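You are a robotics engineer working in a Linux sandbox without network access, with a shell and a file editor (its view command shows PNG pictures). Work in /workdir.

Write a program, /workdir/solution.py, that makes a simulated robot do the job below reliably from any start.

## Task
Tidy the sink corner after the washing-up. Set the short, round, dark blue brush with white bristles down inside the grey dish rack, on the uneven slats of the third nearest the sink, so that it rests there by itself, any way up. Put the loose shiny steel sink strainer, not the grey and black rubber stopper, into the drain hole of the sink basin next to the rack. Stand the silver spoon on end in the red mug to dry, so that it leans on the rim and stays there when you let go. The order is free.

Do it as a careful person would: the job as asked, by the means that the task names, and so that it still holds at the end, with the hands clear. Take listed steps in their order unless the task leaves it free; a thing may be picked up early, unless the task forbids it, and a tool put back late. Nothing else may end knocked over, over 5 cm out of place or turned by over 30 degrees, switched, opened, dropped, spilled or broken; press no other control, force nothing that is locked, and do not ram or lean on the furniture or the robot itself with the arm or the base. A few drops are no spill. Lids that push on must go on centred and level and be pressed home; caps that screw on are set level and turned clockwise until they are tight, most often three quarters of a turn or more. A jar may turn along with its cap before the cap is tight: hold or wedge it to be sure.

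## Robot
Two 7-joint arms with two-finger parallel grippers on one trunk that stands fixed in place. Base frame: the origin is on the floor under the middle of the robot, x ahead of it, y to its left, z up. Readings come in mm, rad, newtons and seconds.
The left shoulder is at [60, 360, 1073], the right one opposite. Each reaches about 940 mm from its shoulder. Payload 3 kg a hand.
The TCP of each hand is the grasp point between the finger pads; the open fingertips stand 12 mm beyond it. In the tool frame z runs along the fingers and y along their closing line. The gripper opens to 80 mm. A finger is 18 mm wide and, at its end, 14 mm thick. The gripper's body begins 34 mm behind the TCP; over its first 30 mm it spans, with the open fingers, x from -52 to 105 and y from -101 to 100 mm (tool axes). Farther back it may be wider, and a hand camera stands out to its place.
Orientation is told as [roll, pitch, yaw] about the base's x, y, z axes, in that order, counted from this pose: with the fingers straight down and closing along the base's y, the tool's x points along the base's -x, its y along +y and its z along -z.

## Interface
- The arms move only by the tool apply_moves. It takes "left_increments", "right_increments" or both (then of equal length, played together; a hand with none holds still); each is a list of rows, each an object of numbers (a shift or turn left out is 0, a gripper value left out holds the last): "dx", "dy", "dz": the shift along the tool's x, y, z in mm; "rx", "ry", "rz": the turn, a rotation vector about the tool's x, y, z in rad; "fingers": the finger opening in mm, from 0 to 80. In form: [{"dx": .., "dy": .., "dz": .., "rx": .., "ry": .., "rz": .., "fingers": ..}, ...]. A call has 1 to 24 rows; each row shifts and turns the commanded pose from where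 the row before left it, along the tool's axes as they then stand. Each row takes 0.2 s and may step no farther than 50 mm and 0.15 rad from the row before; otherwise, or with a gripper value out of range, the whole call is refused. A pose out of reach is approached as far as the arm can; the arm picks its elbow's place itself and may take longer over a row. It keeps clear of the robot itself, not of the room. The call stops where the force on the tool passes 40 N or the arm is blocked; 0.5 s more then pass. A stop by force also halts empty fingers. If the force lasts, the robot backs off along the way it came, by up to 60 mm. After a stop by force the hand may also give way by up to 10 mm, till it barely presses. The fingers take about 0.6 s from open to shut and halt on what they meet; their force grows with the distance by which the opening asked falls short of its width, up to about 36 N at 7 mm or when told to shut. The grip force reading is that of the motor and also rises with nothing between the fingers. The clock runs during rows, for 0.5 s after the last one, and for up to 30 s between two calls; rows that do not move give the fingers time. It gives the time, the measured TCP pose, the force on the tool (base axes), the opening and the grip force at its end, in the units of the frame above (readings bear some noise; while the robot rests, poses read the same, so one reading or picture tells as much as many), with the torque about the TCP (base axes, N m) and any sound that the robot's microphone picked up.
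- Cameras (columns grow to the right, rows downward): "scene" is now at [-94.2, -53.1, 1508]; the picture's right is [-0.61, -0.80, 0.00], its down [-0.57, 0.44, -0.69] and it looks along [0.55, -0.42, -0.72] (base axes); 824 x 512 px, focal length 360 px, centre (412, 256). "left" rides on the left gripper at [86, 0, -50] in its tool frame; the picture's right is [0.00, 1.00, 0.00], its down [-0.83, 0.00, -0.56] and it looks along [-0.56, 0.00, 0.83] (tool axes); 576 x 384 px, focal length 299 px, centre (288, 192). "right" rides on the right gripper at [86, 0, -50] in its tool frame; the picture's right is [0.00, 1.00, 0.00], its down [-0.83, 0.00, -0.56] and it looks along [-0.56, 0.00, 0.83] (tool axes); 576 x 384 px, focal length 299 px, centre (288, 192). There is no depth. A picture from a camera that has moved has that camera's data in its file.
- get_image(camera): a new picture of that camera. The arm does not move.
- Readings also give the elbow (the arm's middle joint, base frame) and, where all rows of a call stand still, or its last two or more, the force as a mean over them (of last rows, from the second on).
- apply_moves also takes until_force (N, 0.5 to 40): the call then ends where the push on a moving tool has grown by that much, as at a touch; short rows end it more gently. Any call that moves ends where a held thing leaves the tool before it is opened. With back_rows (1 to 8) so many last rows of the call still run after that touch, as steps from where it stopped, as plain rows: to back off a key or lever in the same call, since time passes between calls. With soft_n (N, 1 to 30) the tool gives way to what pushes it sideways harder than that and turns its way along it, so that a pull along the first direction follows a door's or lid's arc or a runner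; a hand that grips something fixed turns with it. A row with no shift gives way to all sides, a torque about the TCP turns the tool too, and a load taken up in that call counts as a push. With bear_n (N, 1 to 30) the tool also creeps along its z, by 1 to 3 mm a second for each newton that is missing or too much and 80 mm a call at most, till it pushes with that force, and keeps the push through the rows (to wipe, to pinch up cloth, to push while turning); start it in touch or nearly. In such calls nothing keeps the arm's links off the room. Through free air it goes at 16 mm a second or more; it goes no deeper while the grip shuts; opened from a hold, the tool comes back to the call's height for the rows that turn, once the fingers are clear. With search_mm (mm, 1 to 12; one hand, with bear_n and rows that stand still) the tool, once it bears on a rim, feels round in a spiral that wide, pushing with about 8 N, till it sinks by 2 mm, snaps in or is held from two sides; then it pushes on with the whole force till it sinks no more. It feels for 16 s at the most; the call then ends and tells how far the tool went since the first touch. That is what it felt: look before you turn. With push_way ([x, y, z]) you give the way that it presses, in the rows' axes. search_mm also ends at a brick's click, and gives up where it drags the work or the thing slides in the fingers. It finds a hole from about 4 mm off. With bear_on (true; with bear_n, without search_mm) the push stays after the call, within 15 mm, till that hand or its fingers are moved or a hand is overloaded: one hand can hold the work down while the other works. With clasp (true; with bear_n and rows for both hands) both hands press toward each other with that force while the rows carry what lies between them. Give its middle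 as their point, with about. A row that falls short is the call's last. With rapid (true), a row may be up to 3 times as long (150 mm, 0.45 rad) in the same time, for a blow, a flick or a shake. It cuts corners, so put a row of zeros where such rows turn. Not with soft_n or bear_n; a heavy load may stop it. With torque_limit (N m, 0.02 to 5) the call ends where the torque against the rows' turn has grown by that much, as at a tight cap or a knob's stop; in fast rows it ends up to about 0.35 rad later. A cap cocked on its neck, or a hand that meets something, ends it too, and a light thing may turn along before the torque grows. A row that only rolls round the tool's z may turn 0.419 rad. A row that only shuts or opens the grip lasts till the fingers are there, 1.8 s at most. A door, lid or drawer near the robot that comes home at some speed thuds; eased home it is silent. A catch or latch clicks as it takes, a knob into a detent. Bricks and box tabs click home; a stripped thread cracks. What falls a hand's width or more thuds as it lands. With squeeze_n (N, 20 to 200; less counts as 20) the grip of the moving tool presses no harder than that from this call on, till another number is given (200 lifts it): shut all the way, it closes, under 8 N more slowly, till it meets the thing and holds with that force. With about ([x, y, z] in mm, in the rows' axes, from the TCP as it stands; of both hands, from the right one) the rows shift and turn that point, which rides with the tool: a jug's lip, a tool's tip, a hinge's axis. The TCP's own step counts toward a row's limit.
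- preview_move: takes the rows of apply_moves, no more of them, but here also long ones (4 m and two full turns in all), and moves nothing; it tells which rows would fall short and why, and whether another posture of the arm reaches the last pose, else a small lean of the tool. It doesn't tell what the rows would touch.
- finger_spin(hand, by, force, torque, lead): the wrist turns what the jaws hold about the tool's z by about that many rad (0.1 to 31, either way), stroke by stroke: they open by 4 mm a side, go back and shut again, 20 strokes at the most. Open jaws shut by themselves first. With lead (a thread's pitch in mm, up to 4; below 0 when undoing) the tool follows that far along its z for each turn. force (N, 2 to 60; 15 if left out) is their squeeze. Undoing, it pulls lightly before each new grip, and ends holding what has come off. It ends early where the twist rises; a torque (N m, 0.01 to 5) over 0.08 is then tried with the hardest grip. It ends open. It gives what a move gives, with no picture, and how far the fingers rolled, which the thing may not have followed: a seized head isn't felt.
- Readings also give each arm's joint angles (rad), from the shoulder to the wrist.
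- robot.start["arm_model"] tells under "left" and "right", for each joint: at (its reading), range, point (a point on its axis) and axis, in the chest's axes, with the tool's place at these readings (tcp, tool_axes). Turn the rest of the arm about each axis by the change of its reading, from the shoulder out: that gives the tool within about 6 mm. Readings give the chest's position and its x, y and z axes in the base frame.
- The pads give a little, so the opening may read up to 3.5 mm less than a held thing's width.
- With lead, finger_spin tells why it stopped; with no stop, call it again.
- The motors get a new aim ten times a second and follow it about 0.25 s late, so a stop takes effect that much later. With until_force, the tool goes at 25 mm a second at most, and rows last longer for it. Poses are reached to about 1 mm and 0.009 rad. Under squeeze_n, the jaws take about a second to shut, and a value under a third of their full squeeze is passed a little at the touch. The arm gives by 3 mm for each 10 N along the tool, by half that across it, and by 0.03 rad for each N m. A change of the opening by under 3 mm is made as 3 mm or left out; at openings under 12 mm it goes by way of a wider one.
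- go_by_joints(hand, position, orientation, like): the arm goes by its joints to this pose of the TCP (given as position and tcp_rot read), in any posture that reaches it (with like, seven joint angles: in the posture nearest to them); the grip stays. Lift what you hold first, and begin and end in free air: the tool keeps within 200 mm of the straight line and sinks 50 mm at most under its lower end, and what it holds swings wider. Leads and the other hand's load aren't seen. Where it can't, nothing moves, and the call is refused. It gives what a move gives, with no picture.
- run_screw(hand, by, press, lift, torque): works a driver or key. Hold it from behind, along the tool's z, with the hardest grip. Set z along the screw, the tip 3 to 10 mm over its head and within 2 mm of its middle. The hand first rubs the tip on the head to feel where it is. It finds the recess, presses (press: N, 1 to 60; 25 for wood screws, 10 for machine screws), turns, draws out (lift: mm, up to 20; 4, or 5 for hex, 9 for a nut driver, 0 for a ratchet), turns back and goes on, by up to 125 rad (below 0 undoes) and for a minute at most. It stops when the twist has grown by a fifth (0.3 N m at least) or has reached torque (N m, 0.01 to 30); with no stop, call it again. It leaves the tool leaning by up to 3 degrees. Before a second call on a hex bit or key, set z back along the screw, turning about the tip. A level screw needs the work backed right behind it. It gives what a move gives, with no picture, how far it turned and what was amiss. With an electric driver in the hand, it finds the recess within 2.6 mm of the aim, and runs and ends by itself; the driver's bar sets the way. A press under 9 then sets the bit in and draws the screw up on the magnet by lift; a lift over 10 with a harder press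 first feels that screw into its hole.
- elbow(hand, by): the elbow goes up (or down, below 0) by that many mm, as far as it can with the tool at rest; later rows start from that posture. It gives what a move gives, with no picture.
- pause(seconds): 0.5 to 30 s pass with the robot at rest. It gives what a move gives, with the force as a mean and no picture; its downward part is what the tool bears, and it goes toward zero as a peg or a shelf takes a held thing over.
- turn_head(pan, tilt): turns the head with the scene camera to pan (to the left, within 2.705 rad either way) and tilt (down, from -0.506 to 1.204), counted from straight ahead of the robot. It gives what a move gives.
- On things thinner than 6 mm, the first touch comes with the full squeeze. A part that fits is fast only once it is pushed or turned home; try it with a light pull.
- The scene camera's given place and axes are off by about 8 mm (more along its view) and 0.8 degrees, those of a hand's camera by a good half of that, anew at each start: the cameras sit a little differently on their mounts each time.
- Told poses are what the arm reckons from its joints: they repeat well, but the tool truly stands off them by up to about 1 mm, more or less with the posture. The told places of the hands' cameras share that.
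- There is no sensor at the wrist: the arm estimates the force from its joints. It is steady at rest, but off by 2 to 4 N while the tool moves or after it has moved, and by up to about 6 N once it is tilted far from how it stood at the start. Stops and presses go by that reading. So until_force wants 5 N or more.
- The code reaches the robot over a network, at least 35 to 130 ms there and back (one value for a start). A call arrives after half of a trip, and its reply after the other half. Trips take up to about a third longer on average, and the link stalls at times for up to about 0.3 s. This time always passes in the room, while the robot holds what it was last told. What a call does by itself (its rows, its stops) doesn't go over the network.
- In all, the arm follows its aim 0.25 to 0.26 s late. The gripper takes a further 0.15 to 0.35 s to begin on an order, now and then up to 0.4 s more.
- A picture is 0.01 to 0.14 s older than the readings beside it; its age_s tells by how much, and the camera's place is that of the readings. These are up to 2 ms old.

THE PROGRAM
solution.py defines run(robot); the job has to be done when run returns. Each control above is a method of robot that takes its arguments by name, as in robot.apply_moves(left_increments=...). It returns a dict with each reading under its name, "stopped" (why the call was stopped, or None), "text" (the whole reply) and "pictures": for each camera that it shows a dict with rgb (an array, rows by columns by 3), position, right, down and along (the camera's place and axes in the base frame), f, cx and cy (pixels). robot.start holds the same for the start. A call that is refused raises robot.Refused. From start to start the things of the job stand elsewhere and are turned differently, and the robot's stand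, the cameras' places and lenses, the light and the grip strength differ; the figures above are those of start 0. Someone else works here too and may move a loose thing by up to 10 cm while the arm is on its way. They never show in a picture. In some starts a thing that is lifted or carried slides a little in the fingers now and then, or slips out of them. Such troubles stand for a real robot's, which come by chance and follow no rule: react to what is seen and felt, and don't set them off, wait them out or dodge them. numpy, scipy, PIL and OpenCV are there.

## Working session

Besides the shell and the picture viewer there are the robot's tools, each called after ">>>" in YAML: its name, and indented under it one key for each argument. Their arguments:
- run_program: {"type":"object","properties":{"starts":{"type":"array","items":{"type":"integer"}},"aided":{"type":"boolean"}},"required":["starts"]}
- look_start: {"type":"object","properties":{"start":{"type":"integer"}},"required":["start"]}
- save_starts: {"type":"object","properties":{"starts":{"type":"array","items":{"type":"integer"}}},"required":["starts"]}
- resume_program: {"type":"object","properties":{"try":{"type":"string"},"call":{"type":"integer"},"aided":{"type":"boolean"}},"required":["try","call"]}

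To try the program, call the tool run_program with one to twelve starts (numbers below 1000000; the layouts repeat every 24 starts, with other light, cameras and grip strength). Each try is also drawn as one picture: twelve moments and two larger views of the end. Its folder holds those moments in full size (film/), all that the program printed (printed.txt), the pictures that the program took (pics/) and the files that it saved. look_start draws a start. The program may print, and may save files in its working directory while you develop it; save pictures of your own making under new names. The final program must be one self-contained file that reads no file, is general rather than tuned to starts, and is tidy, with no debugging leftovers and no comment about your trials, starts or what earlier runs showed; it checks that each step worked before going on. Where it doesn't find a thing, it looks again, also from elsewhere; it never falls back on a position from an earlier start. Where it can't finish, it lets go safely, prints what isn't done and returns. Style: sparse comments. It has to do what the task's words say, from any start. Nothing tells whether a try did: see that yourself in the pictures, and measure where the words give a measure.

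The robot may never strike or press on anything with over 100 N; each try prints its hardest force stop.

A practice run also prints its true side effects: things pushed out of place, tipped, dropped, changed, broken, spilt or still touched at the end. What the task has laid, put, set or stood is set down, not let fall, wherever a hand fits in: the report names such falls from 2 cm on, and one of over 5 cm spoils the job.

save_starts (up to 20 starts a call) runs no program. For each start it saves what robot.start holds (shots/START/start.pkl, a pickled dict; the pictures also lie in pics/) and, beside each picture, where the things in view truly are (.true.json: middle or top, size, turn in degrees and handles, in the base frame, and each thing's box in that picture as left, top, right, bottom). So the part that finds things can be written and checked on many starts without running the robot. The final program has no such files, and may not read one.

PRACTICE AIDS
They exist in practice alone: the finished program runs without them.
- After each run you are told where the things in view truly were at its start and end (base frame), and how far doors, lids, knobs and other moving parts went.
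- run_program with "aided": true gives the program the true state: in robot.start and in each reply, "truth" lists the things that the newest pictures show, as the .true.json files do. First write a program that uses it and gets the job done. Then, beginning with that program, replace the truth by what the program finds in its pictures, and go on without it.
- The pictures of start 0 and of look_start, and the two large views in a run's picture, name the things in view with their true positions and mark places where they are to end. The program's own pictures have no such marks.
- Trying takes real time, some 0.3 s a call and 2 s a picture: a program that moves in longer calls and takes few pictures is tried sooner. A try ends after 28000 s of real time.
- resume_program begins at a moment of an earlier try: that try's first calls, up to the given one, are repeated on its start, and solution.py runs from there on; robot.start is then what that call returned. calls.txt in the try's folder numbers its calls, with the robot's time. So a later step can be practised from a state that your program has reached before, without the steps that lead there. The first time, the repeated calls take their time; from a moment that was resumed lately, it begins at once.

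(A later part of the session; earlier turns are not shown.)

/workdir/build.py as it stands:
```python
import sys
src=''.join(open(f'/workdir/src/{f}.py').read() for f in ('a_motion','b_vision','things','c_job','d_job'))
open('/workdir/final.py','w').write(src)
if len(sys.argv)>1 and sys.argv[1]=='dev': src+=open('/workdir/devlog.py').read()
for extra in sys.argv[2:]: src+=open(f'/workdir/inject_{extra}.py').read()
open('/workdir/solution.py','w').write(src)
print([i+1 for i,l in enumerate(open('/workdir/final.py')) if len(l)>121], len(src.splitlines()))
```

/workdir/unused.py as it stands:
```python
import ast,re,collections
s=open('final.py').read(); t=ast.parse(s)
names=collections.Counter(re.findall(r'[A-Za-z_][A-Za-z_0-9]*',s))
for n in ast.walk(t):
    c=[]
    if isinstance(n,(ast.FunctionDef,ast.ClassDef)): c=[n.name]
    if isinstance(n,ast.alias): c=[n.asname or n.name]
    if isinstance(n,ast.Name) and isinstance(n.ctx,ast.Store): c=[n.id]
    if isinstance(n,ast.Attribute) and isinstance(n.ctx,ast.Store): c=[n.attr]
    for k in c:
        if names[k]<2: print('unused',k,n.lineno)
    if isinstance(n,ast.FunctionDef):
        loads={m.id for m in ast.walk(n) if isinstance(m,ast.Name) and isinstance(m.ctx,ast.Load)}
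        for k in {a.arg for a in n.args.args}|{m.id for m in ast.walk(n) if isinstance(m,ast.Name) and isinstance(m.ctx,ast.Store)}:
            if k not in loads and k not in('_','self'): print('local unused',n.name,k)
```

>>> run_program:
  starts: [1056,1058,1061,1064]
  aided: true

```text
start 1056: the program ran to its end; ended at 642 s after 344 calls; force stops 0; side effects: none; picture: runs/064_start1056/film.png
truly, at the start (base frame, mm): palm brush middle [817.0, -501.0, 958.0], turned -6.0 degrees; dish rack top [669.0, -186.0, 941.0], turned -90.0 degrees; basket strainer middle [821.0, -595.0, 951.0], turned -89.0 degrees; basket drain hole top [559.0, -549.0, 728.0], turned -90.0 degrees; spoon middle [381.0, -22.0, 919.0], turned -10.0 degrees; mug middle [392.0, -168.0, 957.0], turned 80.0 degrees; pull-down spray head middle [636.0, -569.0, 1147.0], slid to -0.0 (shut 0.0, open 75.0); tea towel middle [481.0, 225.0, 913.0], its own corners [[355.0, 315.0, 911.0], [353.0, 309.0, 913.0], [363.0, 310.0, 914.0], [364.0, 313.0, 916.0]], 26% lying open; dish rack middle [689.0, -85.0, 979.0], turned -90.0 degrees
truly, at the end (base frame, mm): palm brush middle [817.0, -501.0, 958.0], turned -6.0 degrees; dish rack top [669.0, -186.0, 941.0], turned -90.0 degrees; basket strainer middle [821.0, -595.0, 951.0], turned -89.0 degrees; basket drain hole top [559.0, -549.0, 728.0], turned -90.0 degrees; spoon middle [366.0, -173.0, 992.0], turned -30.0 degrees; pull-down spray head middle [636.0, -569.0, 1147.0], slid to -0.0 (shut 0.0, open 75.0)
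truly, parts that move: pull-down spray head slides from 0 (shut) to 75 (open) mm: -0 at the start, -0 to -0 on the way, -0 at the end; tap spout turns from -45 (shut) to 48 (open) degrees: -45.1 at the start, -45.1 to -45.1 on the way, -45.1 at the end; brush soap button slides from 0 (shut) to 6 (open) mm: -0 at the start, -0 to -0 on the way, -0 at the end; tap lever turns from 0 (shut) to 42 (open) degrees: -0 at the start, -0 to -0 on the way, -0 at the end; tap heat knob turns from 0 (shut) to 90 (open) degrees: -0 at the start, -0 to -0 on the way, -0 at the end; pan cupboard door turns from 0 (shut) to 108 (open) degrees: 0 at the start, 0 to 0 on the way, 0 at the end
  found [-177.  527.  919.] pitch 0 0.49 err [ 0.4 -0.9 -0.2] 3d
DROP rail [-89. 655. 992.] yaw 146 pitch 44 mug [-171.  363.]
  found [-108.  600.  919.] pitch -1 0.54 err [ 1.3 -0.8 -0.2] 1d
  slid
  found [-209.  597.  918.] pitch 0 0.61 err [-0.8  1.6 -1. ] 2d
DROP rail [-81. 552. 992.] yaw 203 pitch 49 mug [-171.  364.]
  found [-114.  595.  919.] pitch 0 0.56 err [ 0.  -1.7  0.1] 1d
  slid
  found [-200.  579.  919.] pitch 0 0.55 err [ 0.4 -1.8 -0.1] 2d
DROP mug [-219.  409.  991.] yaw 136 pitch 49 mug [-171.  363.]
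  found [-217.  406.  979.] pitch -49 0.58 err [-0.4 -0.3 -2.2] 3d
DROP rail [-90. 508. 985.] yaw 219 pitch 42 mug [-171.  363.]
  found [-118.  550.  918.] pitch 1 0.52 err [-0.3 -0.8 -1.1] 2d
  slid
  found [-210.  560.  918.] pitch 1 0.62 err [-0.5 -1.  -1.3] 2d
  found [-193.  375.  990.] pitch -47 0.45 err [-0.4 -1.4 -1.7] 8d
Done.

start 1058: the program ran to its end; ended at 830 s after 452 calls; force stops 0; side effects: none; picture: runs/064_start1058/film.png
truly, at the start (base frame, mm): palm brush middle [817.0, -152.0, 958.0], turned -6.0 degrees; dish rack top [669.0, 164.0, 941.0], turned -90.0 degrees; basket strainer middle [821.0, -245.0, 951.0], turned -89.0 degrees; basket drain hole top [559.0, -199.0, 728.0], turned -90.0 degrees; spoon middle [369.0, 368.0, 919.0], turned -160.0 degrees; pull-down spray head middle [636.0, -219.0, 1147.0], slid to -0.0 (shut 0.0, open 75.0); spray button middle [640.0, -235.0, 1134.0], slid to -0.0 (shut 0.0, open 2.0); tap spout middle [741.0, -321.0, 1252.0], turned to -45.1 degrees (shut -45.0, open 48.0); mug middle [350.0, 107.0, 957.0], turned 72.0 degrees; dish rack middle [689.0, 264.0, 979.0], turned -90.0 degrees; tap lever middle [749.0, -471.0, 990.0], turned to -0.0 degrees (shut 0.0, open 42.0); brush soap button middle [822.0, -104.0, 957.0], slid to -0.0 (shut 0.0, open 6.0); tap heat knob middle [802.0, -466.0, 991.0], turned to -0.0 degrees (shut 0.0, open 90.0); ribbed drip mat middle [781.0, -402.0, 923.0], turned -90.0 degrees; disposer stopper middle [792.0, -26.0, 930.0], turned -90.0 degrees
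truly, at the end (base frame, mm): palm brush middle [817.0, -152.0, 958.0], turned -6.0 degrees; dish rack top [669.0, 164.0, 941.0], turned -90.0 degrees; basket strainer middle [821.0, -245.0, 951.0], turned -89.0 degrees; basket drain hole top [559.0, -199.0, 728.0], turned -90.0 degrees; spoon middle [365.0, 73.0, 993.0], turned 145.0 degrees; tea towel middle [481.0, 575.0, 913.0], its own corners [[355.0, 665.0, 911.0], [353.0, 659.0, 913.0], [363.0, 660.0, 914.0], [364.0, 663.0, 916.0]], 26% lying open
truly, parts that move: pull-down spray head slides from 0 (shut) to 75 (open) mm: -0 at the start, -0 to -0 on the way, -0 at the end; spray button slides from 0 (shut) to 2 (open) mm: -0 at the start, -0 to -0 on the way, -0 at the end; tap spout turns from -45 (shut) to 48 (open) degrees: -45.1 at the start, -45.1 to -45.1 on the way, -45.1 at the end; tap lever turns from 0 (shut) to 42 (open) degrees: -0 at the start, -0 to -0 on the way, -0 at the end; brush soap button slides from 0 (shut) to 6 (open) mm: -0 at the start, -0 to -0 on the way, -0 at the end; tap heat knob turns from 0 (shut) to 90 (open) degrees: -0 at the start, -0 to -0 on the way, -0 at the end; pan cupboard door turns from 0 (shut) to 108 (open) degrees: 0 at the start, 0 to 0 on the way, 0 at the end
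  found [-190.  565.  918.] pitch 1 0.63 err [ 0.4 -0.8 -1.3] 2d
DROP mug [-139.  241.  982.] yaw -32 pitch 41 mug [-216.  287.]
  found [-142.  239.  971.] pitch -41 0.48 err [ 0.6 -0.4 -1. ] 2d
spoon: the spoon has slipped out of the fingers
  found [-153.  246.  977.] pitch -44 0.47 err [-0.6  1.8  2.2] 1d
spoon: the fingertips missed the bowl of the spoon
  found [-152.  243.  975.] pitch -45 0.47 err [ 1.5 -1.3  0.1] 1d
DROP rail [ -81.  491. 1004.] yaw 200 pitch 50 mug [-216.  287.]
  found [-110.  541.  919.] pitch 0 0.53 err [ 3.2 -3.1  0.4] 5d
spoon: the spoon is not where it was
  found [-112.  542.  919.] pitch 0 0.6 err [ 0.8 -1.4 -0.2] 1d
  slid
  found [-160.  515.  919.] pitch 0 0.61 err [ 0.3 -0.9 -0.4] 2d
DROP rail [-86. 447. 993.] yaw 140 pitch 44 mug [-216.  288.]
  found [-103.  387.  919.] pitch -1 0.42 err [-0.   0.9 -0.4] 1d
  slid
  found [-184.  502.  919.] pitch -1 0.61 err [ 0.9 -0.   0. ] 3d
DROP rail [-105.  528.  982.] yaw 189 pitch 40 mug [-215.  287.]
  found [-102.  531.  968.] pitch -40 0.47 err [ 0.6  1.3 -1.8] 1d
spoon: the spoon has slipped out of the fingers
  found [-80. 539. 979.] pitch -49 0.55 err [-0.7 -0.3 -0.8] 2d
spoon: the spoon is not where it was
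  found [-79. 540. 977.] pitch -48 0.51 err [-0.   0.1 -2.5] 2d
  found [-194.  271.  991.] pitch -55 0.54 err [-0.2  0.  -1.9] 2d
Done.

start 1061: the program ran to its end; ended at 587 s after 300 calls; force stops 0; side effects: dessert spoon was dropped, not set down; picture: runs/064_start1061/film.png
truly, at the start (base frame, mm): palm brush middle [867.0, -302.0, 958.0], turned -6.0 degrees; dish rack top [719.0, 14.0, 941.0], turned -90.0 degrees; basket strainer middle [871.0, -395.0, 951.0], turned -89.0 degrees; basket drain hole top [609.0, -349.0, 728.0], turned -90.0 degrees; spoon middle [400.0, 268.0, 919.0], turned -168.0 degrees; pull-down spray head middle [686.0, -369.0, 1147.0], slid to -0.0 (shut 0.0, open 75.0); spray button middle [690.0, -385.0, 1134.0], slid to -0.0 (shut 0.0, open 2.0); mug middle [386.0, 45.0, 957.0], turned 66.0 degrees; tap spout middle [791.0, -471.0, 1252.0], turned to -45.1 degrees (shut -45.0, open 48.0); brush soap button middle [872.0, -254.0, 957.0], slid to -0.0 (shut 0.0, open 6.0); tap lever middle [799.0, -621.0, 990.0], turned to -0.0 degrees (shut 0.0, open 42.0); disposer stopper middle [842.0, -176.0, 930.0], turned -90.0 degrees; tap heat knob middle [852.0, -616.0, 991.0], turned to -0.0 degrees (shut 0.0, open 90.0); ribbed drip mat middle [831.0, -552.0, 923.0], turned -90.0 degrees
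truly, at the end (base frame, mm): palm brush middle [867.0, -302.0, 958.0], turned -6.0 degrees; dish rack top [719.0, 14.0, 941.0], turned -90.0 degrees; basket strainer middle [871.0, -395.0, 951.0], turned -89.0 degrees; basket drain hole top [609.0, -349.0, 728.0], turned -90.0 degrees; tea towel middle [531.0, 425.0, 913.0], its own corners [[405.0, 515.0, 911.0], [403.0, 509.0, 913.0], [413.0, 510.0, 914.0], [414.0, 513.0, 916.0]], 26% lying open
truly, parts that move: pull-down spray head slides from 0 (shut) to 75 (open) mm: -0 at the start, -0 to -0 on the way, -0 at the end; spray button slides from 0 (shut) to 2 (open) mm: -0 at the start, -0 to -0 on the way, -0 at the end; tap spout turns from -45 (shut) to 48 (open) degrees: -45.1 at the start, -45.1 to -45.1 on the way, -45.1 at the end; brush soap button slides from 0 (shut) to 6 (open) mm: -0 at the start, -0 to -0 on the way, -0 at the end; tap lever turns from 0 (shut) to 42 (open) degrees: -0 at the start, -0 to -0 on the way, -0 at the end; tap heat knob turns from 0 (shut) to 90 (open) degrees: -0 at the start, -0 to -0 on the way, -0 at the end; pan cupboard door turns from 0 (shut) to 108 (open) degrees: 0 at the start, 0 to 0 on the way, 0 at the end
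  found [-211.  616.  918.] pitch 0 0.6 err [-1.4 -0.7 -1.2] 3d
DROP mug [-279.  301.  980.] yaw -121 pitch 40 mug [-232.  378.]
spoon: the spoon was not found
spoon: the spoon was not found
Not done: the spoon is not in the mug.

start 1064: the program ran to its end; ended at 566 s after 318 calls; force stops 0; side effects: none; picture: runs/064_start1064/film.png
truly, at the start (base frame, mm): palm brush middle [767.0, -502.0, 958.0], turned -6.0 degrees; dish rack top [619.0, -186.0, 941.0], turned -90.0 degrees; basket strainer middle [771.0, -595.0, 951.0], turned -89.0 degrees; basket drain hole top [508.0, -549.0, 728.0], turned -90.0 degrees; spoon middle [328.0, -80.0, 919.0], turned 21.0 degrees; pull-down spray head middle [586.0, -569.0, 1147.0], slid to -0.0 (shut 0.0, open 75.0); mug middle [310.0, -247.0, 957.0], turned 102.0 degrees; dish rack middle [639.0, -86.0, 979.0], turned -90.0 degrees; tea towel middle [431.0, 225.0, 913.0], its own corners [[305.0, 315.0, 911.0], [303.0, 309.0, 913.0], [313.0, 310.0, 914.0], [314.0, 313.0, 916.0]], 26% lying open; rack cutlery cup middle [812.0, -208.0, 969.0], turned -90.0 degrees
truly, at the end (base frame, mm): palm brush middle [767.0, -502.0, 958.0], turned -6.0 degrees; dish rack top [619.0, -186.0, 941.0], turned -90.0 degrees; basket strainer middle [771.0, -595.0, 951.0], turned -89.0 degrees; basket drain hole top [508.0, -549.0, 728.0], turned -90.0 degrees; spoon middle [299.0, -242.0, 992.0], turned -55.0 degrees; red mug top [314.0, -264.0, 917.0], turned 102.0 degrees; pull-down spray head middle [586.0, -569.0, 1147.0], slid to -0.0 (shut 0.0, open 75.0); tap spout middle [691.0, -671.0, 1252.0], turned to -45.1 degrees (shut -45.0, open 48.0); mug middle [310.0, -247.0, 957.0],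 turned 102.0 degrees
truly, parts that move: pull-down spray head slides from 0 (shut) to 75 (open) mm: -0 at the start, -0 to -0 on the way, -0 at the end; tap spout turns from -45 (shut) to 48 (open) degrees: -45.1 at the start, -45.1 to -45.1 on the way, -45.1 at the end; brush soap button slides from 0 (shut) to 6 (open) mm: -0 at the start, -0 to -0 on the way, -0 at the end; tap lever turns from 0 (shut) to 42 (open) degrees: -0 at the start, -0 to -0 on the way, -0 at the end; tap heat knob turns from 0 (shut) to 90 (open) degrees: -0 at the start, -0 to -0 on the way, -0 at the end; pan cupboard door turns from 0 (shut) to 108 (open) degrees: 0 at the start, 0 to 0 on the way, 0 at the end
  found [-181.  468.  917.] pitch 0 0.62 err [ 0.5  0.  -1.5] 2d
DROP mug [-112.  311.  992.] yaw 19 pitch 42 mug [-197.  284.]
  found [-46. 314. 990.] pitch -32 0.48 err [ 0.4 -0.4 -1.4] 0d
DROP rail [-101.  359.  994.] yaw 202 pitch 41 mug [-196.  284.]
  found [-104.  368.  971.] pitch -40 0.52 err [ 0.1 -2.1  3.4] 1d
DROP rail [-108.  421.  982.] yaw 176 pitch 39 mug [-196.  284.]
  found [-108.  415.  970.] pitch -40 0.53 err [-0.8 -1.1 -0. ] 4d
DROP rail [-85. 593. 998.] yaw 142 pitch 45 mug [-196.  284.]
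  found [-110.  538.  919.] pitch -1 0.59 err [0.2 0.1 0.4] 3d
  slid
  found [-193.  538.  919.] pitch -1 0.59 err [-0.7 -0.1 -0.5] 3d
  found [-211.  305.  993.] pitch -54 0.46 err [-0.  -0.6  0.6] 0d
Done.
```

```bash
cd /workdir && python build.py && python unused.py; diff -r src_060 src; python -m pyflakes solution.py 2>/dev/null | head; grep -n "#" solution.py | grep -v "# ---" | head -40
```

```text
[] 1821
local unused seen alike
local unused seen eye
diff -r src_060/a_motion.py src/a_motion.py
23a24
> RAIL_Z = 1000.0
168a170,174
>     def skyline(self, points):
>         """Height of the surface at each point, or of the rack's rail where that runs."""
>         rack = box_gap(np.moveaxis(points - self.rack, -1, 0), (-168, -195, -2000), (170, 225, 2000))
>         return np.where((rack < 0) & (rack > -14), RAIL_Z, self.support(points))
> 
215a222
>         self.refused = np.zeros((0, 7))
262c269
<         """Cost of coming near the joints' stops or the stretched arm."""
---
>         """Cost of coming near the joints' stops, the stretched arm or a posture that the robot has refused."""
264c271,273
<         return (np.maximum(0.22 - room, 0) ** 2).sum(1) * 500 + np.maximum(0.85 - q[:, 3], 0) ** 2 * 150
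---
>         apart = np.linalg.norm((q[:, None] - self.refused)[..., :4], axis=2)
>         return ((np.maximum(0.22 - room, 0) ** 2).sum(1) * 500 + np.maximum(0.85 - q[:, 3], 0) ** 2 * 150
>                 + np.maximum(0.4 - apart, 0).sum(1) * 100)
439,440c448,453
<         return self.call("go_by_joints", hand=arm.side, position=p.tolist(), orientation=rpy.tolist(),
<                          like=q.tolist())["stopped"]
---
>         try:
>             return self.call("go_by_joints", hand=arm.side, position=p.tolist(), orientation=rpy.tolist(),
>                              like=q.tolist())["stopped"]
>         except Trouble:
>             arm.refused = np.vstack([arm.refused, q])
>             raise
diff -r src_060/b_vision.py src/b_vision.py
267c267
<     score, in_view = np.zeros((2, len(at)))
---
>     score, cover = np.zeros((2, len(at)))
295,296c295,302
<                 in_view[group] += sample(picture.free, uv) @ look.weights[::thin] * thin
<     return score / np.maximum(in_view, 0.35 if len(pictures) == 1 else 1.4)
---
>                 cover[group] += sample(picture.free, uv) @ look.weights[::thin] * thin
>     return score / np.maximum(cover, 0.35 if len(pictures) == 1 else 1.4)
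> 
> 
> def in_view(shape, pictures, pose):
>     """The share of an outline that the pictures show."""
>     points = pose.at + shape.look.points @ pose.rot.T
>     return np.mean([sample(picture.free, picture.project(points[None])) @ shape.look.weights for picture in pictures])
diff -r src_060/c_job.py src/c_job.py
126c126
<     """The hand at a place on the lying spoon's handle, tilted and rolled; also how far short the pads' middle stays."""
---
>     """The hand at a place on the spoon's handle, tilted and rolled; also how far short the pads' middle stays."""
128,129c128,129
<     ahead = unit(flat(spoon.rot[..., 0]))
<     side = apply(turn(ahead, roll), np.cross(UP, ahead))
---
>     ahead = spoon.rot[..., 0]
>     side = apply(turn(ahead, roll), unit(np.cross(UP, ahead)))
133c133,134
<     short = (floor + 1 + np.abs(rot[:, 2]) @ [9, SPOON.opening / 2 + 10, 12] - handle[:, 2]) / -along[:, 2]
---
>     lowest = floor + 1 + np.abs(rot[:, 2]) @ [9, SPOON.opening / 2 + 10, 12]
>     short = np.maximum((lowest - handle[:, 2]) / np.maximum(-along[:, 2], 0.1), 2)
141c142,144
<     """By the edges of the handle, with the fingers pointing toward the bowl."""
---
>     """By the edges of the handle, with the fingers pointing toward the bowl; a propped spoon also by its end."""
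>     farthest, latitude, touch = (-42, 6, 9) if abs(spoon.rot[2, 0]) < 0.2 else (-72, 20, 0)
> 
144c147
<         cost = (((x - SPOON_HOLD) / (6, 9, 4)) ** 2).sum(1) + (np.maximum(short - 6, 0) / 1.2) ** 2
---
>         cost = (((x - SPOON_HOLD) / (latitude, 9, 4)) ** 2).sum(1) + (np.maximum(short - 6, 0) / 1.2) ** 2
148,149c151,152
<     bounds = [(-42, -18), (0, 42), (-12, 12)]
<     return body.choose(arm, bounds, build, SPOON.opening, ignore=[SPOON], touch=9, effort=7, margin=8)
---
>     bounds = [(farthest, -18), (0, 42), (-12, 12)]
>     return body.choose(arm, bounds, build, SPOON.opening, ignore=[SPOON], touch=touch, effort=7, margin=8)
187a191,205
> 
> 
> def spoon_lay_down(body, arm, held):
>     """Level on the open counter, not far from the hand."""
>     room, face = body.room, turn([1, 0, 0], 180.0 * (held.rot[2, 2] > 0))
> 
>     def build(x):
>         spoon = Pose(room.drain + flat(x) + UP * (COUNTER_Z + 14), turn(UP, x[:, 2]) @ face)
>         rot = spoon.rot @ held.rot.T
>         p = spoon.at - rot @ held.at
>         cost = cramp(room, spoon) + (np.maximum(60 - leeway(room, spoon).min(1), 0) / 15) ** 2
>         cost += np.linalg.norm(p - body.pose(arm)[0], axis=1) / 30
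>         return *chain(p, rot, UP, UP, (15, 50, 30, 30)), cost
> 
>     return body.choose(arm, [(-250, -110), (300, 640), (-180, 180)], build, SPOON.opening, touch=14, effort=9, margin=8)
diff -r src_060/d_job.py src/d_job.py
83a84
>         self.vain_grasps = 0
180c181,182
<         free &= np.linalg.norm(flat(places) - room.drain, axis=1) > 70
---
>         if thing is not SPOON:
>             free &= np.linalg.norm(flat(places) - room.drain, axis=1) > 70
197a200,201
>             if max(fit.score for fit in fits) < 1.1 * SPOON.sure:
>                 fits += spoon_propped(pictures, room, places[free], self.places[MUG])
356c360,362
<         """Set the load down on the way, to be taken anew; without a plan, where it was picked up."""
---
>         """Set the load down on the way, to be taken anew; if nowhere better, where it was picked up."""
>         if self.load.thing is SPOON:
>             plan = spoon_lay_down(self.body, self.arm, self.load.held)
420c426
<             if spoon.at[2] > MUG_FLOOR_Z + 60:
---
>             if self.spoon_tried and stands_in(spoon, self.places[MUG]):
422a429,430
>             if stands_in(spoon, mug):
>                 return True
426a435
>             cost += 20 * self.vain_grasps
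428a438
>             self.vain_grasps += 1
429a440
>             self.vain_grasps = 0
495c506
<         patience = 10
---
>         patience = 18
504c515
<                 patience -= 5 if isinstance(trouble, NotFound) else 1
---
>                 patience -= 9 if isinstance(trouble, NotFound) else 1
diff -r src_060/things.py src/things.py
147a148,168
> def spoon_propped(pictures, room, feet, mug):
>     """Fits of the spoon with one end at one of the feet and the other up on the rail, the mug or a wall."""
>     runs, stands = np.arange(20.0, 188, 4), []
>     for yaw in range(0, 360, 3):
>         under = feet[:, None] + np.outer(runs, heading(yaw))
>         tops = np.where(np.linalg.norm(flat(under - mug.at), axis=2) < 40, mug.at[2] + 47.5, room.skyline(under))
>         lean = np.degrees(np.arctan2(runs, np.minimum(tops - feet[:, 2:], np.sqrt(189 ** 2 - runs ** 2)))).min(1)
>         stands.append(np.c_[feet, heading(yaw, lean)][(lean > 20) & (lean < 68)])
>     feet, up = np.hsplit(np.vstack(stands), 2)
>     if not len(feet):
>         return []
>     rots = np.vstack([standing(end * up, UP, spin) for end in (1, -1) for spin in (0, 180)]) @ turn([0, 1, 0], 3.6)
>     fits = search(SPOON.shape, pictures, np.tile(feet + 2 * UP + 94.5 * up, (4, 1)), rots, (4, 4, 4, 20, 3, 3))
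>     return [fit._replace(score=1.15 * fit.score * in_view(SPOON.shape, pictures, fit)) for fit in fits]
> 
> 
> def stands_in(spoon, mug):
>     tip = spoon.at + spoon.rot @ SPOON.tip
>     return spoon.at[2] > MUG_FLOOR_Z + 60 and np.linalg.norm(flat(tip - mug.at)) < 40
> 
> 
19:# Heights of the kitchen's surfaces in mm.
29:LIFT = 12.0  # a thing is raised this far before the hand draws back
957:    sure: float             # the score from which a fit counts
958:    play: tuple             # how far a fit may stray from a resting pose, in mm and degrees
959:    rests: list             # the height of its middle, its roll, its pitch and a step in yaw, for each way to rest
960:    drums: list             # its bulk as an obstacle
961:    balls: list = ()        # its bulk as a load
963:    widths: tuple = ()      # the grip reads between these two while it holds the thing
966:    loose: tuple = ()       # how far it tends to slide and pivot between the fingers
967:    tip: tuple = ()         # the point that has to hit its mark
968:    slack: float = 0        # by how much that point may be off
1207:        cost += 8 * (rot[:, :, 0] @ spoon.rot[:, 0] < 0)  # the camera should see the bowl
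```

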